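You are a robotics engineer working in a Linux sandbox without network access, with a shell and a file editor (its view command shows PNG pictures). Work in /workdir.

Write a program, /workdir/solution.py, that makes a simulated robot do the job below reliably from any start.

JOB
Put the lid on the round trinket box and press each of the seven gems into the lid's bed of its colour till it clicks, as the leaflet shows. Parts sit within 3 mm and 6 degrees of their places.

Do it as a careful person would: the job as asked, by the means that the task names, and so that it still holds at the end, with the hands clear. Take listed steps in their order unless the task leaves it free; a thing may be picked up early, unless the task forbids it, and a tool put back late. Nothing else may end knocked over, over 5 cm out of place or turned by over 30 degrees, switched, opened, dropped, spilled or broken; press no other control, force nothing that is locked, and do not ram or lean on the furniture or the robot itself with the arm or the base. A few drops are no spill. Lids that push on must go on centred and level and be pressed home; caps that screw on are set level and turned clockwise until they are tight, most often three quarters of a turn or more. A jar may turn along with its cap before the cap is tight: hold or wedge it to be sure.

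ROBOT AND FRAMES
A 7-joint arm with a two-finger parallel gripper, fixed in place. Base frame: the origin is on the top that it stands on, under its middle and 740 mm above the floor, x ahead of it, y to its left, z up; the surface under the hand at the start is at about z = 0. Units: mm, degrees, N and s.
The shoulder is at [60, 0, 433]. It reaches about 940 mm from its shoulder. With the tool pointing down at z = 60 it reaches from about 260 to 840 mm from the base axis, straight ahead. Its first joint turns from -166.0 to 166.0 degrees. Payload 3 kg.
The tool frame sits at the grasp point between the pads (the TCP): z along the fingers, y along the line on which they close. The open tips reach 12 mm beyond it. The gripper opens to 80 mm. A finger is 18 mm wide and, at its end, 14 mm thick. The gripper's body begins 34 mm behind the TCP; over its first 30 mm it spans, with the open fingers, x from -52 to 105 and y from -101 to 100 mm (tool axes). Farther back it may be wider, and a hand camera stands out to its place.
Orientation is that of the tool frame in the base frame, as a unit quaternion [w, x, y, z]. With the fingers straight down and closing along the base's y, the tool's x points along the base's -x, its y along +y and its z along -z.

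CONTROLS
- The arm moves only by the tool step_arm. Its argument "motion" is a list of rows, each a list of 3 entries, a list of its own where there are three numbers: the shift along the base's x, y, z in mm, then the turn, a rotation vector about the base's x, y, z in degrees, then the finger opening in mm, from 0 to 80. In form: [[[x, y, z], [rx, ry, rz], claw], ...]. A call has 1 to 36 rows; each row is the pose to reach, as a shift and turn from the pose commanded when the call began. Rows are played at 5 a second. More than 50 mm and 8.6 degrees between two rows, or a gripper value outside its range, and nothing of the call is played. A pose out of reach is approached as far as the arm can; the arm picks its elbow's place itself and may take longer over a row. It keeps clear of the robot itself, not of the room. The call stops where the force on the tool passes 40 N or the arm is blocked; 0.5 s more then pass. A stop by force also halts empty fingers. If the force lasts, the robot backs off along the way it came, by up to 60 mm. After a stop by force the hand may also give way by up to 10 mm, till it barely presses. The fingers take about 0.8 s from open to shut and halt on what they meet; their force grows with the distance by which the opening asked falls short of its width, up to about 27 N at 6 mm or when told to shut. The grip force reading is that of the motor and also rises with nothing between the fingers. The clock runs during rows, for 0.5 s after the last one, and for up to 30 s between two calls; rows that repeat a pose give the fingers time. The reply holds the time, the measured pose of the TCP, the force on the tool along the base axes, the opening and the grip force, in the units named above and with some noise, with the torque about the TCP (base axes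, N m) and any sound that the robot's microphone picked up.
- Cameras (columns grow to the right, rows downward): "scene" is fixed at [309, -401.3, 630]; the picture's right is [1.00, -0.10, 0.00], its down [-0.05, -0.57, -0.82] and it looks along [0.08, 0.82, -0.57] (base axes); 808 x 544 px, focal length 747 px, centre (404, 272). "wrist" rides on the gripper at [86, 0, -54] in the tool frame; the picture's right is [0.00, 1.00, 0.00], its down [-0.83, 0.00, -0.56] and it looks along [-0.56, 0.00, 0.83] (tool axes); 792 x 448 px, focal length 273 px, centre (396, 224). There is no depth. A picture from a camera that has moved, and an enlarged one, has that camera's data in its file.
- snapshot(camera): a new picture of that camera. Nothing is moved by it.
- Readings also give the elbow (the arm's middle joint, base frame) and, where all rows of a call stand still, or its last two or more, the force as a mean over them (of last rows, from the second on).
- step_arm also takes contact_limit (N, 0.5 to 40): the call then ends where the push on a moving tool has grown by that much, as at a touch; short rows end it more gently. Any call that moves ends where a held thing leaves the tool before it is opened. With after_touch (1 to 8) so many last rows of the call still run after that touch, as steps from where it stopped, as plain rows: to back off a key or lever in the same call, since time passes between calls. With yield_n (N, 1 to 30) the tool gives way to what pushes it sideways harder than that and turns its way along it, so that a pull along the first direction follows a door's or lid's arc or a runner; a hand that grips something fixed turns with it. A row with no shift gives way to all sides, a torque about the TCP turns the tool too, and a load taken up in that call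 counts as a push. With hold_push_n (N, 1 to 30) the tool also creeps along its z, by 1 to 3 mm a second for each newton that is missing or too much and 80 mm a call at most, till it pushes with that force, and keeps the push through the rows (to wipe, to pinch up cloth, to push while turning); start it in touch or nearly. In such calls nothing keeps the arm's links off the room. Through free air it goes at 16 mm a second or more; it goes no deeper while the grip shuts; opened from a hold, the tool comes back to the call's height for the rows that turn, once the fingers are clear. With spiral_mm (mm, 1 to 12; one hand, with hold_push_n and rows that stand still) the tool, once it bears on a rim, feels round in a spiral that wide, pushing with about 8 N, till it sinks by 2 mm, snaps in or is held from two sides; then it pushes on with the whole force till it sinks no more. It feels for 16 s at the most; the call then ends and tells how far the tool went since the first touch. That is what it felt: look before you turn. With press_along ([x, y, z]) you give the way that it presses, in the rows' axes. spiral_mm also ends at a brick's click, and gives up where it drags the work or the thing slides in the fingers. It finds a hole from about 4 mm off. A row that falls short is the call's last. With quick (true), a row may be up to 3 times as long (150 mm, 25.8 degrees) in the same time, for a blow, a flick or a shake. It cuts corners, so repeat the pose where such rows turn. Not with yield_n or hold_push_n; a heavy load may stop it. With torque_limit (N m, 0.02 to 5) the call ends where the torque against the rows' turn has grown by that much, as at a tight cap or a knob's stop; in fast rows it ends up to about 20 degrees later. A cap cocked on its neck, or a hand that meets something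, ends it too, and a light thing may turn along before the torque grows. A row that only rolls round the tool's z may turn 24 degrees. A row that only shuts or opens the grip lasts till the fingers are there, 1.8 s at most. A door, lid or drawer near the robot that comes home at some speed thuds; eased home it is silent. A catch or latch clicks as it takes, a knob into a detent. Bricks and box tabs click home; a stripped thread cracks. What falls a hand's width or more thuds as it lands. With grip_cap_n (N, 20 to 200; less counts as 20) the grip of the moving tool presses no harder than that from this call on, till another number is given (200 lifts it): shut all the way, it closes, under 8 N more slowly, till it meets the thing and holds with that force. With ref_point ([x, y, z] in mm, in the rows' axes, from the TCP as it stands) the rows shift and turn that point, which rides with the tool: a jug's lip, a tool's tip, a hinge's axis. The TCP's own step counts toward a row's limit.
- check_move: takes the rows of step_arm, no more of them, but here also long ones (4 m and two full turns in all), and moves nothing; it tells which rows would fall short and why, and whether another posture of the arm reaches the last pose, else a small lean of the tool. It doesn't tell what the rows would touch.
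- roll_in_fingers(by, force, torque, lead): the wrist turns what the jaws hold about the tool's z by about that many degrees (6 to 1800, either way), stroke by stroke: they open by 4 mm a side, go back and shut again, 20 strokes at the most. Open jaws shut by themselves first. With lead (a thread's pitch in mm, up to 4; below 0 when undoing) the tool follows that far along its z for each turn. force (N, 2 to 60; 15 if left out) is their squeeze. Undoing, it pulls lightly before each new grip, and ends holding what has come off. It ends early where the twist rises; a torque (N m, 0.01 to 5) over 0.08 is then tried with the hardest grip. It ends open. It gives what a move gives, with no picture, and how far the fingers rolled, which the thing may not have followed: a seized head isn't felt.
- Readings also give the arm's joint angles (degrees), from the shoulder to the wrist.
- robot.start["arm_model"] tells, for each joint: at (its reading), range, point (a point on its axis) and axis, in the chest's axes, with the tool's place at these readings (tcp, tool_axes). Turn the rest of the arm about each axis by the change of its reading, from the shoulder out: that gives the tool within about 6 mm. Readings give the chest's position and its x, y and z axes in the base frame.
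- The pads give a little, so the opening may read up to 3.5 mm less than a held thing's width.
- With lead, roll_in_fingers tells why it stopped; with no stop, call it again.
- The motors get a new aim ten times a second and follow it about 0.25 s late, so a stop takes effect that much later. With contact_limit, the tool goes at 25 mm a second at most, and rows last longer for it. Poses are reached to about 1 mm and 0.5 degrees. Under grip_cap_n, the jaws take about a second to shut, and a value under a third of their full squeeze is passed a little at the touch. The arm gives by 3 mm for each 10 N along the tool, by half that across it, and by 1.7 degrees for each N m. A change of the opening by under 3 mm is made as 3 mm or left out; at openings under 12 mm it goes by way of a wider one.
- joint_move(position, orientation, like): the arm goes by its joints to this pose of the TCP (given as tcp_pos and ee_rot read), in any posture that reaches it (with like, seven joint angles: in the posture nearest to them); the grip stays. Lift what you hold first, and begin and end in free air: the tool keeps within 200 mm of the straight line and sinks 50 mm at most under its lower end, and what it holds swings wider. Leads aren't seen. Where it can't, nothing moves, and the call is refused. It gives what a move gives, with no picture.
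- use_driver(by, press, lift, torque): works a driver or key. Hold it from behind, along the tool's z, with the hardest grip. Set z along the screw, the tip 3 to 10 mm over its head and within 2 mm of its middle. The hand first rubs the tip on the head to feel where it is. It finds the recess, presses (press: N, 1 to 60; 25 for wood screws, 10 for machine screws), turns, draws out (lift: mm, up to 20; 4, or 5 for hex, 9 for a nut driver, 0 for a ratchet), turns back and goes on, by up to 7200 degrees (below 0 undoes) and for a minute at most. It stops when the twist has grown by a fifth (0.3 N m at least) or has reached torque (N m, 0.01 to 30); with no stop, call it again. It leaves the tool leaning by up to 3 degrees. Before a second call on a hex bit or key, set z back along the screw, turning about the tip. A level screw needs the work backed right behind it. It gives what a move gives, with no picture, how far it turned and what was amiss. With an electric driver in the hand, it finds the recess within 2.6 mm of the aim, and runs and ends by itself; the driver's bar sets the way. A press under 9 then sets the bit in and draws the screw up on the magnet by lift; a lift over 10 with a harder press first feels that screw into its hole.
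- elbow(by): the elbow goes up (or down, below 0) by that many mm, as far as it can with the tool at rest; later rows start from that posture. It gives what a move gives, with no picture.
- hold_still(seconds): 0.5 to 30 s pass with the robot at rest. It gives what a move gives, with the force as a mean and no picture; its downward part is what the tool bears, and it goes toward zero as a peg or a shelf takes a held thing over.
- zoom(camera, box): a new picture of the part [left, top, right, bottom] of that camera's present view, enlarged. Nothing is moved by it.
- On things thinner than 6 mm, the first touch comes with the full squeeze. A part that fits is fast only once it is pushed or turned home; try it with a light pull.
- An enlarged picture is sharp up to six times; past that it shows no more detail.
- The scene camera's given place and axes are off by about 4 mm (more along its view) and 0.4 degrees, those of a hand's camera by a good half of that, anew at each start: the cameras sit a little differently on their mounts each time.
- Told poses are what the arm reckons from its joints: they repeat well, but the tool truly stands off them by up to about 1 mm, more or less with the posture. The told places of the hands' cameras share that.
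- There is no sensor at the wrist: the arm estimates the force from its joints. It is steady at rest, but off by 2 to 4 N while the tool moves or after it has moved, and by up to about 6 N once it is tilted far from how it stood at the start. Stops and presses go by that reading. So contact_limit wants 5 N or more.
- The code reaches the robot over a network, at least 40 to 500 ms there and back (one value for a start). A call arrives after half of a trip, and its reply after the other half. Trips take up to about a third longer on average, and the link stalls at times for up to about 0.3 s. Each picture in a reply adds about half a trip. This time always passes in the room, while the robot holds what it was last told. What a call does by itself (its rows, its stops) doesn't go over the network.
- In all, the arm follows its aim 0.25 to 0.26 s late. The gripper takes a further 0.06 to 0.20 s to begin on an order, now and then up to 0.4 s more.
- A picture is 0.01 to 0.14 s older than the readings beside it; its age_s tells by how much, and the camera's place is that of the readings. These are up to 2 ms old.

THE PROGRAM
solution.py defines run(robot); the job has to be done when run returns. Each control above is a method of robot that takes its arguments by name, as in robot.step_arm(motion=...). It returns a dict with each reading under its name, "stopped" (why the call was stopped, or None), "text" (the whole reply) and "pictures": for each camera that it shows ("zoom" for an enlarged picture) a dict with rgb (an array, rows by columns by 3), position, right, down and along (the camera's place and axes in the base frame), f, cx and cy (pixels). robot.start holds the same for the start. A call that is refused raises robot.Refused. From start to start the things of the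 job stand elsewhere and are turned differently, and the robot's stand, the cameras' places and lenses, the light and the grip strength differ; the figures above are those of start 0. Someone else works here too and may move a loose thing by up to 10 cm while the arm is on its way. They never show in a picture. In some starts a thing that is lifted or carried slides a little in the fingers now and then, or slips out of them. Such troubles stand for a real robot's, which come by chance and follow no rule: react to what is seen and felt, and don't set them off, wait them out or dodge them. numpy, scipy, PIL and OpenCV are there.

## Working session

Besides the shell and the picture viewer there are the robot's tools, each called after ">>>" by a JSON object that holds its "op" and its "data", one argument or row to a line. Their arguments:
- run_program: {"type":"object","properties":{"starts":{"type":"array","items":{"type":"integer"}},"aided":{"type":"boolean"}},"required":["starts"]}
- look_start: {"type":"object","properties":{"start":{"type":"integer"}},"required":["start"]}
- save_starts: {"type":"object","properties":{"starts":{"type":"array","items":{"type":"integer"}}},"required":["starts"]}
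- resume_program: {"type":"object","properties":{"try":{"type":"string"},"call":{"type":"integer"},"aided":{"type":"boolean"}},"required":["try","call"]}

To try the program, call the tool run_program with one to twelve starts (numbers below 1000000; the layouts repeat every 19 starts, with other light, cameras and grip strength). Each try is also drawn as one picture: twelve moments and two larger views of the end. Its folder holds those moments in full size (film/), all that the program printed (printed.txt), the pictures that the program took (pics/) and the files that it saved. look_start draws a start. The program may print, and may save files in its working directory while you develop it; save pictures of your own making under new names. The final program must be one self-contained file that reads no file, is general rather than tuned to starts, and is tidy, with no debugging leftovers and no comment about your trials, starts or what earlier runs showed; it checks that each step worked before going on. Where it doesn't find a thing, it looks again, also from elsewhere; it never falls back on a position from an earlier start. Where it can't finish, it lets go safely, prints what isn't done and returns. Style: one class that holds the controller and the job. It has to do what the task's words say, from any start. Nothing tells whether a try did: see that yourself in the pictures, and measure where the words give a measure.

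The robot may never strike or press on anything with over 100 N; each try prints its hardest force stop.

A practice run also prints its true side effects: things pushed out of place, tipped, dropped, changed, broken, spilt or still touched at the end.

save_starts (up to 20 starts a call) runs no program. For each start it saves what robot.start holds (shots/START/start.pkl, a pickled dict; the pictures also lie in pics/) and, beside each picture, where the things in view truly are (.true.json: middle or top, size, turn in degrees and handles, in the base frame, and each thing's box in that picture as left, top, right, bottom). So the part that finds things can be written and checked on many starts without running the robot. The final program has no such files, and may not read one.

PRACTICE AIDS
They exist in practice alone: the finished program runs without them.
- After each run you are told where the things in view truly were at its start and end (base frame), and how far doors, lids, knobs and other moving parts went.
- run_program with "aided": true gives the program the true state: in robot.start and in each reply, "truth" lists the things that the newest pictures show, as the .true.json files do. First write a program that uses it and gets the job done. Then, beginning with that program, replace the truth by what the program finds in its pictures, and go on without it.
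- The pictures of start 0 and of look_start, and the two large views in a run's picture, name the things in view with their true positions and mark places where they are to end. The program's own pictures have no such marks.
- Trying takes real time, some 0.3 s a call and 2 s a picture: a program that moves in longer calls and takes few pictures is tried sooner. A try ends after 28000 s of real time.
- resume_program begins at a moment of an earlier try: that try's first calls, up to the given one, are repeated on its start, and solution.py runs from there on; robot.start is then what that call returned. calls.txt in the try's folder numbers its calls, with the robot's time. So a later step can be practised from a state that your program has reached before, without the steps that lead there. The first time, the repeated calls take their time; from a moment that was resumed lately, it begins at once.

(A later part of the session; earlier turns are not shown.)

```bash
cd /workdir; ls dev; wc -l dev/*.py; cat dev/build.sh; cat dev/p0_head.py dev/p0b_models.py
```

```text
build.sh
explore_base.py
layouts.py
mont.py
off.py
off2.py
old
p0_head.py
p0b_models.py
p1_motion.py
p2_vision.py
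p3_find.py
p4_survey.py
p5_lid.py
p6_gems.py
t1.py
t10.py
t11.py
t2.py
t3.py
t4.py
t5.py
t6.py
t7.py
t8.py
t9.py
u.py
x_collect.py
x_common.py
x_full.py
x_layouts.py
x_lie.py
x_peek.py
x_phys.py
x_touch.py
    38 dev/explore_base.py
    14 dev/layouts.py
    10 dev/mont.py
    33 dev/off.py
    16 dev/off2.py
   135 dev/p0_head.py
   160 dev/p0b_models.py
   252 dev/p1_motion.py
   145 dev/p2_vision.py
   117 dev/p3_find.py
   103 dev/p4_survey.py
   118 dev/p5_lid.py
   253 dev/p6_gems.py
     8 dev/t1.py
    16 dev/t10.py
    10 dev/t11.py
    23 dev/t2.py
    51 dev/t3.py
    15 dev/t4.py
    27 dev/t5.py
    14 dev/t6.py
    17 dev/t7.py
    19 dev/t8.py
    33 dev/t9.py
    34 dev/u.py
    47 dev/x_collect.py
    12 dev/x_common.py
    11 dev/x_full.py
     1 dev/x_layouts.py
     8 dev/x_lie.py
     7 dev/x_peek.py
    75 dev/x_phys.py
    20 dev/x_touch.py
  1842 total
cd /workdir; cat dev/p0_head.py dev/p0b_models.py dev/p[1-9]_*.py "$@" > solution.py; python -m py_compile solution.py; rm -rf __pycache__
"""Put the lid on the trinket box and press the seven gems into their beds.

Poses are 4 x 4 matrices in the base frame; lengths are in mm and angles in degrees.
"""
import itertools
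from functools import partial

import cv2
import numpy as np
from scipy.spatial import ConvexHull
from scipy.spatial.transform import Rotation

UP = np.array([0.0, 0.0, 1.0])


def unit(v):
    v = np.asarray(v, float)
    return v / np.maximum(np.linalg.norm(v, axis=-1, keepdims=True), 1e-9)


def dot(a, b):
    return (a * b).sum(-1)


def wrap(angle):
    return (angle + 180.0) % 360.0 - 180.0


def bearing(v):
    return np.degrees(np.arctan2(v[..., 1], v[..., 0]))


def heading(angle):
    a = np.radians(angle)
    return np.stack([np.cos(a), np.sin(a), np.zeros_like(a)], -1)


def angle_between(a, b):
    return np.degrees(np.arccos(np.clip(dot(unit(a), unit(b)), -1, 1)))


def turn(rotvec):
    return Rotation.from_rotvec(rotvec, degrees=True).as_matrix()


def rotvec_of(matrix):
    return Rotation.from_matrix(matrix[..., :3, :3]).as_rotvec(degrees=True)


def swing(a, b):
    """Rotation vector of the shortest turn from direction a to direction b."""
    return unit(np.cross(a, b)) * angle_between(a, b)[..., None]


def pose(position=(0, 0, 0), rotation=np.eye(3)):
    position, rotation = np.asarray(position, float), np.asarray(rotation)[..., :3, :3]
    out = np.zeros(np.broadcast_shapes(position.shape[:-1], rotation.shape[:-2]) + (4, 4))
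    out[..., :3, :3], out[..., :3, 3], out[..., 3, 3] = rotation, position, 1.0
    return out


def level_pose(x, y, z, yaw):
    return pose([x, y, z], turn(UP * yaw))


def shifted(frame, shift):
    return pose(frame[..., :3, 3] + shift, frame)


def nudged(frame, step):
    """The frame shifted by step[:3] and turned about its own origin by step[3:]."""
    return pose(frame[:3, 3] + step[:3], turn(step[3:]) @ frame[:3, :3])


def apply(frame, points):
    return np.asarray(points, float) @ np.swapaxes(frame[..., :3, :3], -1, -2) + (
        frame[..., None, :3, 3] if frame.ndim > 2 else frame[:3, 3])


def inverse(frame):
    return np.linalg.inv(frame)


def tool_axes(yaw, pitch=0.0, roll=0.0):
    """Fingers down and the hand camera toward yaw; a positive pitch lifts the camera."""
    angles = np.stack(np.broadcast_arrays(yaw, -np.asarray(pitch), 180.0 + np.asarray(roll)), -1)
    return Rotation.from_euler("ZYX", angles, degrees=True).as_matrix()


def grid(*axes):
    return np.stack(np.meshgrid(*axes, indexing="ij"), -1).reshape(-1, len(axes)).astype(float)


def ring(radius, z, count, phase=0.0):
    return radius * heading(phase + np.arange(count) * 360.0 / count) + UP * z


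def at_height(outline, z):
    return np.c_[outline[:, :2], np.full(len(outline), float(z))]


def along_edges(starts, ends, spacing):
    """Points spread along line segments, with the segments' directions."""
    counts = np.maximum(1, np.round(np.linalg.norm(ends - starts, axis=1) / spacing)).astype(int)
    index = np.repeat(np.arange(len(starts)), counts)
    share = np.concatenate([(np.arange(n) + 0.5) / n for n in counts])[:, None]
    return starts[index] + share * (ends - starts)[index], unit(ends - starts)[index]


def along_outline(outline, spacing):
    return along_edges(outline, np.roll(outline, -1, 0), spacing)


# The robot: shoulder axis, stand, and the hand as boxes (low corner, high corner) in the tool frame.
SHOULDER = np.array([60.0, 0.0, 433.0])
UPPER_ARM, FOREARM, FOREARM_KINK, WRIST_LINK, TOOL_LENGTH = 326.6, 392.8, 12.1, 88.0, 207.0
STAND = np.array([[-200, -130, 70], [146, 214, 100]], float)
FINGERTIP, PAD_GIVE = 12.0, 1.0
PADS = pose(UP * (FINGERTIP - 3))
FINGER_BOXES = np.array([[[-9, 0, -6], [9, 14, FINGERTIP]], [[-10.5, 5, -34], [10.5, 27, -6]]], float)
BODY_BOXES = np.array([[[-32, -103, -126], [32, 103, -34]], [[68, -17, -80], [105, 17, -34]],
                       [[32, -10, -100], [90, 10, -60]], [[-80, -80, -280], [80, 80, -105]]], float)
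# The ways in which the hand may lean when it lets a gem go, as (pitch, roll).
LEANS = grid(np.arange(-20, 51, 5), np.arange(-12, 13, 6))


def hand_boxes(opening):
    """The four boxes of the fingers, then the four of the hand's body."""
    right = FINGER_BOXES + [0, opening / 2, 0]
    return np.concatenate([right, np.sort(right * [1, -1, 1], axis=1), BODY_BOXES])


def gap_between(a, b):
    return np.linalg.norm((a - b)[:3, 3])


# Colours as (log red/green, log green/blue), with grey at the origin.
WOOD = np.array([0.19, 0.36])
HUES = {"red": 0, "orange": 52, "yellow": 82, "green": 141, "blue": -116, "purple": -55, "pink": -20}
ORDER = ["yellow", "orange", "red", "purple", "blue", "green", "pink"]


def drop_outline(margin):
    """A teardrop seen from above: the middle of its round end at the origin, its tip along +y."""
    corners = np.vstack([ring(8.5, 0, 12, 150)[:9], [[2.05, 15.87, 0], [0, 17.95, 0], [-2.05, 15.87, 0]]])
    normals = unit(np.cross(np.roll(corners, -1, 0) - corners, UP))
    before = np.roll(normals, 1, 0)
    return corners + margin * (normals + before) / (1 + (normals * before).sum(1, keepdims=True))


def round_outline(margin):
    return ring(8.5 + margin, 0, 16)


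def hold(closing, approach, point, depth, width, cost, sink=0.0):
    """A way to hold a thing: the tool's pose in its frame, with the fingertips so deep past a point."""
    axes = np.stack([np.cross(closing, approach), closing, approach], -1)
    return {"tool": pose(point + (depth - FINGERTIP) * approach, axes), "width": width, "cost": cost, "sink": sink, "seats": False}


def holds_all_round(closing, point, width, cost):
    """Holds on a gem's wall from all sides, or on its base and crown."""
    first = heading(0.0) if closing[2] else -UP
    return [hold(closing, turn(closing * lean) @ first, np.array(point), depth, width, cost + extra)
            for lean in range(0, 360, 10) for depth, extra in ((4.0, 0), (2.0, 8))]


def seating_holds(closing):
    """Holds from straight above that leave the setting's foot free to enter its bed."""
    return [dict(hold(closing, -UP, UP * height, 0.0, GEM_WIDTH, extra), seats=True) for height, extra in ((6.0, 0), (7.5, 25))]


def low_holds(side):
    """Holds on the two ends of a teardrop that lies on a flat side, with the fingertips on the ground."""
    along = np.cross(side, UP) * -np.sign(side[0])
    return [hold(way * along, turn(unit(np.cross(UP, side)) * lean) @ side,
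                 3.9 * along + (7.3 - 9 * abs(np.sin(np.radians(lean)))) * side + (6 - 0.2 * lean) * UP, 0.0, 24.8, 25, 1.4)
            for way in (1, -1) for lean in range(-20, 21, 5)]


def gem_shape(outline, middle, facets, sides, closings, more_holds):
    """A gem is a coloured stone on a gold setting; its frame lies in the setting's base."""
    setting = np.vstack([outline(-1.0), at_height(outline(0), 1.0), at_height(outline(0), GIRDLE)])
    stone = np.vstack([at_height(outline(-0.7), GIRDLE)] + facets)
    wall = along_outline(outline(0), 4)[0]
    holds = more_holds + [h for way in (UP, -UP) for h in holds_all_round(way, (0, 0.4 * middle[1], GEM_HEIGHT / 2), GEM_HEIGHT, 5)]
    holds += [h for way in heading(closings) for h in seating_holds(way) + holds_all_round(way, (0, 0, 7), GEM_WIDTH, 0)]
    return {"outline": outline, "middle": np.array(middle), "setting": setting, "stone": stone, "sides": sides, "holds": holds,
            "skin": np.vstack([setting, stone, at_height(wall, 1.0), at_height(wall, GIRDLE)])}


GIRDLE, GEM_HEIGHT, GEM_WIDTH = 11.0, 15.5, 16.5
FLAT_SIDES = heading(np.array([24.6, 155.4]))
DROP = gem_shape(drop_outline, (0, 4.75, 7.5),
                 [scale * drop_outline(-0.7) + [0, 4.75 * (1 - scale), z] for scale, z in ((0.88, 13.65), (0.52, GEM_HEIGHT))],
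                 FLAT_SIDES, np.array([15.0, -15.0, 165.0, -165.0]),
                 [h for side in FLAT_SIDES for h in low_holds(side)]
                 + [h for way in heading(np.array([90.0, -90.0])) for h in holds_all_round(way, (0, 4.75, 7), 26.4, 25)])
ROUND = gem_shape(round_outline, (0, 0, 7.5), [ring(7.05, 13.65, 8), ring(4.25, GEM_HEIGHT, 8)],
                  ring(1, 0, 72), np.arange(0.0, 360.0, 15.0), [])

# The lid's frame lies in the middle of its top face, with the red bed along +y.
LID_RADIUS, LID_HEIGHT, LID_SEATED = 66.0, 17.5, 60.5
KNOB_RADIUS, KNOB_HEIGHT = 14.0, 21.5
BED_RADIUS, BED_DEPTH, BED_PLAY = 47.0, 4.0, 0.4
BEDS = {name: level_pose(*(BED_RADIUS * heading(90.0 - 60 * i))[:2], -BED_DEPTH, 180.0 - 60 * i)
        for i, name in enumerate(["red", "orange", "yellow", "green", "blue", "purple"])}
BEDS["pink"] = pose(UP * (KNOB_HEIGHT - BED_DEPTH))
LID_HOLDS = [hold(way, -UP, 4.0 * UP, 0.0, 2 * KNOB_RADIUS, 0) for way in ring(1, 0, 36)]
LID_BODY = np.vstack([ring(LID_RADIUS, z, 36) for z in (0, -LID_HEIGHT)])
BOX_RADII, BOX_HEIGHT = (57.65, 66.0), 50.0
BOARD = np.array([80.0, 90.0, 6.0])


def board_border(margin, z):
    corners = at_height((BOARD + margin) * [[1, 1, 0], [-1, 1, 0], [-1, -1, 0], [1, -1, 0]], z)
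    return along_outline(corners, 30)[0]


def leaflet_points(across, up):
    """Points on the leaning leaflet, whose frame lies in the middle of its lower edge."""
    spots = grid(across, up)
    return spots[:, :1] * [1, 0, 0] + spots[:, 1:] * unit([0, 158, 265])


# Points on the things that the hand has to keep clear of.
ROBOT_POINTS = np.vstack([grid(np.linspace(*STAND[:, 0], 30), np.linspace(*STAND[:, 1], 30), STAND[:, 2])]
                         + [ring(85, z, 24) + SHOULDER * [1, 1, 0] for z in range(110, 500, 25)])
BOX_POINTS = np.vstack([ring(BOX_RADII[1], z, 60) for z in (5, 20, 35, BOX_HEIGHT)] + [ring(r, BOX_HEIGHT, 24) for r in (20, 45)])
LID_POINTS = np.vstack([ring(r, 0, int(r)) for r in (22, 33, 44, 55, LID_RADIUS)] + [ring(LID_RADIUS, -10, 60)]
                       + [ring(KNOB_RADIUS, z, 16) for z in (10, KNOB_HEIGHT)])
LEAFLET_POINTS = leaflet_points(np.linspace(-210, 210, 29), np.linspace(0, 310, 22))

# What each thing looks like from afar: (kind of surface, points in its frame, weight).
LOOKS = {
    "box": [("white", ring(62, BOX_HEIGHT, 16), 0.5), ("pink", np.vstack([ring(18, 6, 6), ring(4, 6, 2)]), 0.5)],
    "lid": [("white", np.vstack([ring(45, 0, 6), ring(62, 0, 6, 30)]), 0.3)]
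           + [(name, apply(bed, [[0, 0 if name == "pink" else 2, 2]]), 0.1) for name, bed in BEDS.items()],
    "board": [("grey", board_border(-5, BOARD[2]), 0.6), ("wood", board_border(3, BOARD[2]), 0.4)],
    "leaflet": [("paper", leaflet_points(np.linspace(-203, 203, 9), [7, 60, 130]), 0.6),
                ("wood", leaflet_points(np.linspace(-203, 203, 9), [-7]), 0.25),
                ("wood", leaflet_points([-218, 218], [10, 50, 90]), 0.15)]}


def attitudes(count):
    """Rotations spread evenly: so many ways for the z axis, each with 36 turns about it."""
    k = grid(np.arange(count), np.arange(36))
    angles = np.c_[137.508 * k[:, 0], np.degrees(np.arccos(1 - 2 * k[:, 0] / (count - 1))), 10 * k[:, 1]]
    return Rotation.from_euler("ZYZ", angles, degrees=True).as_matrix()


ATTITUDES = attitudes(360)


def shape_of(colour):
    return ROUND if colour == "pink" else DROP


def flat_hull(points, eye):
    """Indices of the points that outline a convex body seen from the eye, and a test for its shadow."""
    axes = turn(swing(UP, points.mean(0) - eye + 1e-6))

    def flat(p):
        local = (p - eye) @ axes
        return local[:, :2] / local[:, 2:]

    hull = ConvexHull(flat(points))
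    return hull.vertices, lambda p: (flat(p) @ hull.equations[:, :2].T + hull.equations[:, 2]).max(1) < 0.001


def gem_edges(shape, eye):
    front, back = (shape["stone"], shape["setting"]) if eye[2] > GIRDLE else (shape["setting"], shape["stone"])
    order, hides = flat_hull(front, eye)
    near, far = along_outline(front[order], 0.8), along_outline(back[flat_hull(back, eye)[0]], 0.8)
    seen = ~hides(far[0])
    return np.vstack([near[0], far[0][seen]]), np.vstack([near[1], far[1][seen]])


def box_edges(eye):
    rims = [along_outline(ring(radius, BOX_HEIGHT, 120), 9) for radius in BOX_RADII]
    return [np.vstack(part) for part in zip(*rims)]


def lid_edges(eye, empty=tuple(BEDS)):
    """The lid's far rim, and the borders of the coloured floors that show in its empty beds."""
    points, tangents = along_outline(ring(LID_RADIUS, 0, 120), 9)
    far = (points * (eye - points)).sum(1) < 0
    parts = [(points[far], tangents[far])]
    for name in empty:
        points, tangents = along_outline(apply(BEDS[name], shape_of(name)["outline"](BED_PLAY)), 1.5)
        near = (np.cross(tangents, UP) * unit(eye - points)).sum(1)
        if name != "pink":
            near[flat_hull(np.vstack([ring(KNOB_RADIUS + 3, z, 12) for z in (0, KNOB_HEIGHT + 2)]), eye)[1](points)] = np.nan
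        parts.append(((points + UP * BED_DEPTH * (near[:, None] > 0))[near == near], tangents[near == near]))
    return [np.vstack(part) for part in zip(*parts)]
```

```bash
cd /workdir; cat dev/p1_motion.py dev/p2_vision.py
```

```text
class JewelBox:
    def __init__(self, robot):
        self.robot = robot
        self.opening = 80.0
        self.sounds = []
        self.take_reading(robot.start)
        self.lens = robot.start["pictures"]["wrist"]
        self.told_mount = inverse(self.tool) @ self.told_camera(self.lens)
        self.mount_error = np.eye(4)
        self.cast = np.zeros(2)
        self.overviews = []
        self.box = self.lid = self.leaflet = None
        self.boards = []
        self.gems = {}
        self.unknown = []
        self.seated = []
        self.load = None
        self.failed_grasps = []

    # ---------------------------------------------------------------- the arm

    def take_reading(self, reply):
        self.reading = reply
        w, x, y, z = reply["ee_rot"]
        self.tool = pose(reply["tcp_pos"], Rotation.from_quat([x, y, z, w]).as_matrix())
        self.sounds += [str(reply["heard"])] if reply.get("heard") else []
        return reply

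    def play(self, poses, rest=1, **options):
        """Run through closely spaced poses; False if the arm stopped on the way."""
        start, poses = self.tool, list(poses)
        while poses:
            part, poses = poses[:21], poses[21:]
            rows = [[(p[:3, 3] - start[:3, 3]).tolist(), rotvec_of(p @ inverse(start)).tolist(), self.opening]
                    for p in part + part[-1:] * (0 if poses else rest)]
            reply = self.take_reading(self.robot.step_arm(motion=rows, **options))
            if reply["stopped"] or "out of reach" in reply["text"]:
                if "as was asked" not in str(reply["stopped"]):
                    self.note('STOP', self.tool[:3, 3].round(), [l for l in reply["text"].split("\n") if "reach" in l or "stopped" in l])
                return False
            start = part[-1]
        return True

    def move(self, goal, step=20.0, rest=1, **options):
        """Go straight to a pose, so many mm a row."""
        shift, spin = goal[:3, 3] - self.tool[:3, 3], rotvec_of(goal @ inverse(self.tool))
        count = int(max(1, np.ceil(np.linalg.norm(shift) / step), np.ceil(np.linalg.norm(spin) / 6)))
        return self.play([nudged(self.tool, np.r_[shift, spin] * (i + 1) / count) for i in range(count)], rest, **options)

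    def feel(self, goal, step=2.0):
        """Creep to a pose; True if something was touched on the way."""
        self.move(goal, step, 1, contact_limit=7)
        return bool(self.reading["stopped"])

    def push(self, force, **options):
        self.play([self.tool] * 8, 0, hold_push_n=force, **options)

    def grip(self, opening):
        self.opening = float(opening)
        return self.play([self.tool] * 3, 0)

    def holding(self):
        return self.opening == 0 and self.reading["grip_width"] > 8

    @staticmethod
    def polar(frame):
        """Azimuth and radius about the shoulder, height, wrist twist and lean of tool poses."""
        offset = frame[..., :3, 3] - SHOULDER
        lean = swing(-UP, frame[..., :3, 2])
        upright = np.einsum("...ji,...j->...i", turn(lean), frame[..., :3, 0])
        azimuth = bearing(offset)
        return np.stack([azimuth, np.hypot(offset[..., 0], offset[..., 1]), frame[..., 2, 3],
                         wrap(bearing(upright) - azimuth - 225.0), lean[..., 0], lean[..., 1]], -1)

    def arc(self, start, goal, step):
        """Poses round the shoulder that never turn the wrist through its dead angle."""
        a, b = self.polar(start), self.polar(goal)
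        d = b - a
        length = np.linalg.norm([np.radians(d[0]) * max(a[1], b[1]), d[1], d[2]])
        count = int(max(1, np.ceil(length / step), np.ceil(np.linalg.norm([d[0] + d[3], d[4], d[5]]) / 7.0)))
        q = a + d * np.linspace(0, 1, count + 1)[1:, None]
        places = SHOULDER * [1, 1, 0] + heading(q[:, 0]) * q[:, 1:2] + UP * q[:, 2:3]
        return list(pose(places, turn(np.c_[q[:, 4:], np.zeros(count)]) @ tool_axes(q[:, 0] + q[:, 3] + 225.0)))

    def strain(self, frames):
        """How awkward tool poses are for the arm: 0 if easy, infinite if out of reach."""
        axis = frames[..., None, :3, 2]
        flange = frames[..., None, :3, 3] - TOOL_LENGTH * axis - SHOULDER
        ahead = unit(np.cross(axis, np.cross(UP, flange)))
        offsets = np.arange(-60.0, 61.0, 10.0)
        link = ahead * np.cos(np.radians(offsets))[:, None] + np.cross(ahead, axis) * np.sin(np.radians(offsets))[:, None]
        pin, wrist = np.cross(link, axis), flange - WRIST_LINK * link
        span, line, across = np.linalg.norm(wrist, axis=-1), unit(wrist), unit(np.cross(UP, wrist))
        down = np.cross(across, line)
        bend = np.arccos(np.clip((span ** 2 + FOREARM ** 2 - UPPER_ARM ** 2) / (2 * FOREARM * span), -1, 1)) + np.radians(FOREARM_KINK)
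        needed = -dot(line, pin) / np.tan(bend) / np.hypot(dot(down, pin), dot(across, pin))
        elbow = np.arcsin(np.clip(needed, -1, 1)) - np.arctan2(dot(down, pin), dot(across, pin))
        forearm = (np.cos(bend)[..., None] * line
                   + np.sin(bend)[..., None] * (np.cos(elbow)[..., None] * down + np.sin(elbow)[..., None] * across))
        nod = np.degrees(np.arctan2(dot(np.cross(forearm, axis), pin), dot(forearm, axis)))
        twist = self.polar(frames)[..., 3:4]
        roll = np.maximum(np.abs(twist), np.abs(twist - offsets))
        excess = np.maximum([(260 - span) / 52, (span - 660) / 46, (np.abs(np.degrees(elbow)) - 15) / 30, (-14 - nod) / 15,
                             (roll - 90) / 60, np.abs(needed) * 10 - 9 + 0 * span, np.abs(offsets) / 120 + 0 * span], 0)
        return np.where(excess.max(0) < 1, excess.sum(0), np.inf).min(-1)

    # ---------------------------------------------------------------- keeping clear of things

    def obstacles(self, ignore):
        """Points on all that is known to stand about, and the room to be left round each."""
        things = [(ROBOT_POINTS, 8.0)] + [(spot[None], 16.0) for spot in self.unknown]
        for name, frame, points, margin in (("box", self.box, BOX_POINTS, 1.0), ("lid", self.lid, LID_POINTS, 1.0),
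                                            ("leaflet", self.leaflet, LEAFLET_POINTS, 10.0)):
            if frame is not None and name not in ignore:
                things.append((apply(frame, points), margin))
        placed = {colour: self.lid @ BEDS[colour] for colour in self.seated}
        things += [(apply(frame, shape_of(colour)["skin"]), 0.5)
                   for colour, frame in {**self.gems, **placed}.items() if colour not in ignore]
        return np.vstack([p for p, _ in things]), np.concatenate([np.full(len(p), m) for p, m in things])

    def ground(self, points):
        """Height of the table or the board under the points."""
        height = np.zeros(np.shape(points)[:-1])
        for board in self.boards:
            local = (points - board[:3, 3]) @ board[:3, :3]
            height[np.all(np.abs(local[..., :2]) < BOARD[:2] + 2, -1)] = BOARD[2]
        return height

    def clearance(self, frames, opening, ignore=()):
        """Room left round the hand, and what it carries, at each pose."""
        frames, boxes = np.asarray(frames), hand_boxes(opening)
        if self.load is not None:
            boxes = np.concatenate([boxes, [[self.load.min(0), self.load.max(0)]]])
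        extra = np.where(np.arange(len(boxes)) // 4 == 1, 2.0, 0.0)
        world = apply(frames, np.vstack([grid(*box.T) for box in boxes] + [grid([-9, 0, 9], [-opening / 2 - 7, opening / 2 + 7], [FINGERTIP])]))
        room = (world[..., 2] - self.ground(world) - np.r_[np.repeat(extra, 8), np.zeros(6)]).min(1)
        points, margins = self.obstacles(ignore)
        for first in range(0, len(frames), 32):
            part = slice(first, first + 32)
            for i, box in enumerate(boxes):
                corners = world[part, 8 * i:8 * i + 8].reshape(-1, 3)
                near = np.all((points > corners.min(0) - 30) & (points < corners.max(0) + 30), 1)
                if near.any():
                    out = np.abs(apply(inverse(frames[part]), points[near]) - box.mean(0)) - (box[1] - box[0]) / 2
                    gap = np.linalg.norm(np.maximum(out, 0), axis=-1) + np.minimum(out.max(-1), 0)
                    room[part] = np.minimum(room[part], (gap - margins[near]).min(1) - extra[i])
        return room

    def route(self, goal):
        """A clear way to the goal: up, across and down. With a load it keeps as low as it can."""
        width = self.reading["grip_width"] if self.holding() else max(self.opening, self.reading["grip_width"])
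        need = min(8.0, self.clearance([self.tool, goal], width).min() - 0.5)
        lowest = max(self.tool[2, 3], goal[2, 3])
        far = np.linalg.norm((goal - self.tool)[:2, 3]) > 60
        for height in np.arange(max(lowest, 110) if far and not self.holding() else lowest, max(lowest, 420) + 1, 12):
            stops = [self.tool] + [shifted(p, UP * (height - p[2, 3])) for p in (self.tool, goal) if height > p[2, 3] + 1] + [goal]
            legs = list(zip(stops, stops[1:]))
            if self.clearance([p for a, b in legs for p in self.arc(a, b, 8.0)], width).min() >= need:
                return [p for a, b in legs for p in self.arc(a, b, 22.0 if self.holding() else 40.0)]
        return None

    def raise_elbow(self):
        for _ in range(4):
            swing_before = abs(self.reading["joint angles"][2])
            if swing_before > 30:
                self.take_reading(self.robot.elbow(by=200))
            if abs(self.reading["joint angles"][2]) > swing_before - 5:
                return

    def travel(self, goal):
        """Go to a pose in free air; False if there is no way or the arm did not get there."""
        way = self.route(goal)
        if way is None:
            return False
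        self.play(way, 2)
        if not self.holding() and goal[2, 3] > 60:
            self.raise_elbow()
        return gap_between(self.tool, goal) < 4 and np.linalg.norm(rotvec_of(goal @ inverse(self.tool))) < 2

    # ---------------------------------------------------------------- taking pictures

    @staticmethod
    def told_camera(picture):
        axes = np.array([picture["right"], picture["down"], picture["along"]], float).T
        return pose(picture["position"], Rotation.from_matrix(axes).as_matrix())

    def view_of(self, picture, at_load=False):
        """A hand camera picture with its place, and the bodies that block its view."""
        told = self.told_camera(picture)
        tool = told @ inverse(self.told_mount)
        half = self.reading["grip_width"] / 2
        fingers = [apply(tool, (grid(*(box + [[-1.5, 0.5, 0], [1.5, 2, 1]]).T) + [0, half, 0]) * [1, side, 1])
                   for box in FINGER_BOXES for side in (1, -1)]
        load = [apply(tool, self.load + 2 * unit(self.load - self.load.mean(0)))] if self.load is not None and not at_load else []
        return {"rgb": np.asarray(picture["rgb"]), "f": picture["f"], "centre": np.array([picture["cx"], picture["cy"]]) - 0.5,
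                "told": told, "camera": told @ self.mount_error, "tool": tool, "blockers": fingers + load}

    def hand_pixels(self, tools, points):
        """Where points would lie in the hand camera's plain picture."""
        local = apply(inverse(tools @ self.told_mount @ self.mount_error), points)
        return local[..., :2] / np.maximum(local[..., 2:], 1) * self.lens["f"] + [self.lens["cx"], self.lens["cy"]]

    def close_up(self, points, at_load=False):
        """An enlarged hand camera picture that holds the points."""
        size = np.array(self.lens["rgb"].shape[1::-1])
        pixels = self.hand_pixels(self.tool, points)
        half = size / 2 * np.clip((np.ptp(pixels, axis=0) / size).max(), 1 / 6, 1)
        middle = np.clip((pixels.min(0) + pixels.max(0)) / 2, half, size - half)
        box = np.round(np.r_[middle - half, middle + half]).astype(int).tolist()
        return self.view_of(self.robot.zoom(camera="wrist", box=box)["pictures"]["zoom"], at_load)

    @staticmethod
    def around(target, radius):
        return target + np.vstack([ring(radius, 0, 8), np.outer([1, -1], UP) * min(radius, 22)])

    def look(self, target, radius, side, elevation, distance):
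        """A close-up of the place round the target, from about the given side (0 is beyond it); or None."""
        q = grid([0, 20, -20, 40, -40, 65, -65], [0, 12, 24], [0, 25, -25, 50, -50], [0, 15, -12, 30], [1, 1.3])
        azimuth = bearing(target - SHOULDER) + side + q[:, 0]
        rise = np.radians(np.minimum(elevation + q[:, 1], 80))[:, None]
        eyes = target + distance * q[:, 4:] * (heading(azimuth) * np.cos(rise) + UP * np.sin(rise))
        axes = tool_axes(azimuth + q[:, 2], q[:, 3])
        tools = pose(eyes - axes @ self.told_mount[:3, 3], axes)
        pixels = self.hand_pixels(tools, self.around(target, radius))
        height, width = self.lens["rgb"].shape[:2]
        aside = np.abs(pixels[..., 0] - width / 2)
        seen = ((aside < width / 2 - 10) & (pixels[..., 1] > 8) & (pixels[..., 1] < height - 20)
                & ((pixels[..., 1] < 0.65 * height) | (aside < 0.12 * width))).all(1)
        cost = np.abs(q[:, :4]) @ [1, 1.5, 0.3, 0.6] + 60 * q[:, 4] + 60 * self.strain(tools)
        order = [i for i in np.argsort(cost) if seen[i] and cost[i] < np.inf and self.in_sight(eyes[i], target)]
        self.opening = 0.0 if self.holding() else 80.0
        clear = (tools[i] for i in order if self.clearance(tools[i:i + 1], 80)[0] > 12)
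        for tool in itertools.islice(clear, 3):
            if self.travel(tool):
                return self.close_up(self.around(target, radius))
        return None

    def in_sight(self, eye, target):
        """False if the box stands between the eye and a target beside it."""
        if self.box is None or target[2] > BOX_HEIGHT - 10:
            return True
        ray = np.linspace(target, eye, 60) - self.box[:3, 3]
        return not np.any((np.hypot(ray[:, 0], ray[:, 1]) < LID_RADIUS + 8) & (ray[:, 2] < LID_SEATED + 5) & (ray[:, 2] > 15))

    def looks(self, target, radius, distance, stations):
        """Close-ups from several (side, elevation) stations, the nearest end first."""
        here = wrap(self.polar(self.tool)[3] + 225.0 - 180.0) + 180.0
        stations = sorted(stations, reverse=bool(here > 225 or here < 45))
        views = [self.look(target, radius, side, elevation, distance) for side, elevation in stations]
        return [view for view in views if view is not None]

    # ---------------------------------------------------------------- reading pictures

    @staticmethod
    def pixels(view, points):
        local = (points - view["camera"][:3, 3]) @ view["camera"][:3, :3]
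        return local[..., :2] / np.maximum(local[..., 2:], 1.0) * view["f"] + view["centre"]

    @staticmethod
    def rays(view, pixels):
        local = np.c_[(pixels - view["centre"]) / view["f"], np.ones(len(pixels))]
        return unit(local @ view["camera"][:3, :3].T)

    def sample(self, view, image, points):
        """The image's values at rows of points; NaN outside it."""
        return cv2.remap(image, self.pixels(view, points).astype(np.float32), None, cv2.INTER_LINEAR, borderValue=[np.nan] * 4)

    def covered(self, view, bodies):
        """The pixels that convex bodies, each given by its corners, take up."""
        mask = np.zeros(view["rgb"].shape[:2], np.uint8)
        for corners in bodies:
            outline = np.clip(np.round(self.pixels(view, corners)), -20000, 20000).astype(np.int32)
            cv2.fillConvexPoly(mask, cv2.convexHull(outline), 1)
        return mask > 0

    def tones(self, view):
        """Log brightness and the two colour ratios of each pixel; NaN where the view is blocked."""
        if "tones" not in view:
            logs = np.log(cv2.GaussianBlur(view["rgb"].astype(np.float32), (0, 0), 1.0) + 4)
            tones = np.dstack([logs[..., 1] - np.median(logs[..., 1]), -np.diff(logs, axis=2) - self.cast])
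            tones[self.covered(view, view["blockers"])] = np.nan
            view["tones"] = tones.astype(np.float32)
        return view["tones"]

    def balance_white(self, views):
        """Find the camera's colour cast from the two commonest colours, wood and grey."""
        self.cast = np.zeros(2)
        colours = np.vstack([self.tones(dict(view))[::2, ::2, 1:].reshape(-1, 2) for view in views])
        counts = np.histogram2d(*colours[np.isfinite(colours[:, 0])].T, 120, [[-0.405, 0.795]] * 2)[0]
        counts = cv2.GaussianBlur(counts, (0, 0), 1.5)
        casts = grid(*[np.arange(-25, 26)] * 2).astype(int)
        grey, wood = (counts[tuple((casts + 40 + np.round(100 * colour).astype(int)).T)] for colour in (0 * WOOD, WOOD))
        self.cast = casts[np.argmax(wood * np.sqrt(grey))] / 100

    def likeness(self, view, kind):
        """How well each pixel suits a kind of surface, from 0 to 1."""
        if kind not in view:
            tones = self.tones(view)
            light, colour = tones[..., 0], tones[..., 1:]
            strength = np.linalg.norm(colour, axis=2)
            warmth = colour @ WOOD / (WOOD @ WOOD)
            off = np.linalg.norm(colour - np.clip(warmth, 0, 1.55)[..., None] * WOOD, axis=2)
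            if kind == "vivid":
                marks = [(off - 0.08) / 0.14]
            elif kind == "wood":
                marks = [(warmth - 0.5) / 0.25, (0.2 - off) / 0.1]
            elif kind == "grey":
                marks = [(0.22 - strength) / 0.12, (0.45 - light) / 0.25]
            elif kind == "white":
                marks = [(0.3 - strength) / 0.12, (light + 0.1) / 0.3]
            elif kind == "paper":
                marks = [(0.3 - strength) / 0.12, (light + 0.9) / 0.4, (warmth - 0.05) / 0.1]
            else:
                marks = [(off - 0.08) / 0.14, (22 - np.abs(wrap(bearing(colour) - HUES[kind]))) / 10]
            view[kind] = np.clip(np.min(marks, 0), 0, 1).astype(np.float32)
        return view[kind]

    def resemblance(self, name, frames, views):
        """How much the views look like the thing at each of the poses, from 0 to 1."""
        score = np.zeros(len(frames))
        for (kind, points, weight), first in itertools.product(LOOKS[name], range(0, len(frames), 30000)):
            spots = apply(frames[first:first + 30000], points)
            marks = np.array([self.sample(view, self.likeness(view, kind), spots) for view in views])
            score[first:first + 30000] += weight * (np.nansum(marks, (0, 2)) + 0.1) / (np.isfinite(marks).sum((0, 2)) + 0.5)
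        return score

    def search(self, name, views, middle, radius, step, yaws, avoid=()):
        """The level pose near the middle at which a thing shows best, and how well it shows."""
        places = grid(*[np.arange(-radius, radius + 1, step)] * 2, [0])
        places = middle + places[np.linalg.norm(places, axis=1) <= radius]
        for spot in avoid:
            places = places[np.linalg.norm((places - spot)[:, :2], axis=1) > 150]
        frames = pose(places[:, None], turn(np.outer(yaws, UP))).reshape(-1, 4, 4)
        best = frames[self.resemblance(name, frames, views).argmax()]
        nudges = grid(*[np.linspace(-1, 1, 9)] * 3) * [step, step, np.ptp(yaws[:2])]
        for size in (2.0, 1.3, 1.3, 0.6, 0.4):
            score = self.resemblance(name, best @ pose(nudges * [size, size, 0], turn(nudges * UP * size)), views)
            weight = np.exp((score - score.max()) / 0.015)
            x, y, yaw = weight @ nudges / weight.sum() * size
            best = best @ level_pose(x, y, 0, yaw)
        return best, score.max()

    def find_edges(self, view, points, across, span, brightness):
        """How far across each model edge the picture's edge lies, and how clear it is."""
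        offsets = np.linspace(-span, span, 29)
        pixel = np.linalg.norm(points - view["camera"][:3, 3], axis=1)[:, None] / view["f"]
        before, after = (self.sample(view, view["tones"], points[:, None] + (offsets + side * pixel)[..., None] * across[:, None])
                         for side in (-1.5, 1.5))
        contrast = np.linalg.norm((after - before) * [brightness, 1, 1], axis=2)
        seen = np.isfinite(contrast).all(1)
        contrast = np.nan_to_num(contrast)
        best = np.argmax(contrast * (1 - 0.5 * (offsets / span) ** 2), 1)
        near = (np.abs(np.arange(29) - best[:, None]) <= 2) * contrast ** 4 + 1e-12
        clearness = np.clip((contrast[np.arange(len(best)), best] - 0.03) / 0.07, 0, 1)
        return np.where(seen, near @ offsets / near.sum(1), np.nan), clearness

    def fit(self, edges, start, views, reach, freedom, axes=None, brightness=0.35, calibrate=False):
        """Pull a model's edges onto those in the views; gives its pose and the share that match.

        freedom tells how far the pose may be off, along and about the axes (by default the model's).
        Each camera may be off a little, too. With calibrate, the camera's mount is corrected.
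        """
        axes, frame = start if axes is None else axes, start
        slack = np.r_[freedom[:3], np.radians(freedom[3:]), np.repeat([2.5, 0.005] if calibrate else [1e-4, 1e-6], 3),
                      np.full(3 * len(views), 0.4 if len(views) > 1 else 1e-4)]
        state = np.zeros(len(slack))
        for span in np.r_[reach, np.geomspace(reach, 0.7, 6), 0.7]:
            mount = pose(state[6:9], turn(np.degrees(state[9:12])))
            table = []
            for i, view in enumerate(views):
                camera = shifted(view["camera"] @ mount, state[12 + 3 * i:15 + 3 * i])
                points, tangents = edges(apply(inverse(frame), camera[:3, 3]))
                points = apply(frame, points)
                across = unit(np.cross(points - camera[:3, 3], tangents @ frame[:3, :3].T))
                rows = np.zeros((len(points), len(state)))
                for column, sign, owner in ((0, 1, axes), (6, -1, camera), (9 + 3 * i + 3, -1, np.eye(4))):
                    rows[:, column:column + 3] = sign * across @ owner[:3, :3]
                    if column < 12:
                        rows[:, column + 3:column + 6] = sign * np.cross(points - owner[:3, 3], across) @ owner[:3, :3]
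                found = self.find_edges(dict(view, tones=self.tones(view), camera=camera), points, across, span, brightness)
                table.append(np.c_[rows, found[0], found[1]][np.isfinite(found[0])])
            rows, gaps, clearness = (lambda t: (t[:, :-2], t[:, -2], t[:, -1]))(np.vstack(table))
            if len(gaps) < 20:
                return start, 0.0
            step = np.zeros(len(state))
            for scale in span * np.array([1, 0.5, 0.25, 0.25]):
                trust = 4.0 * clearness / (1 + ((gaps - rows @ step) / scale) ** 2) ** 2
                step = np.linalg.solve(rows.T @ (rows * trust[:, None]) + np.diag(slack ** -2.0),
                                       rows.T @ (gaps * trust) - state / slack ** 2)
            state += step
            frame = axes @ pose(state[:3], turn(np.degrees(state[3:6]))) @ inverse(axes) @ start
        share = np.mean(clearness * (np.abs(gaps - rows @ step) < 0.3))
        if calibrate and share > 0.8:
            self.mount_error = self.mount_error @ pose(state[6:9], turn(np.degrees(state[9:12])))
        return frame, share
```

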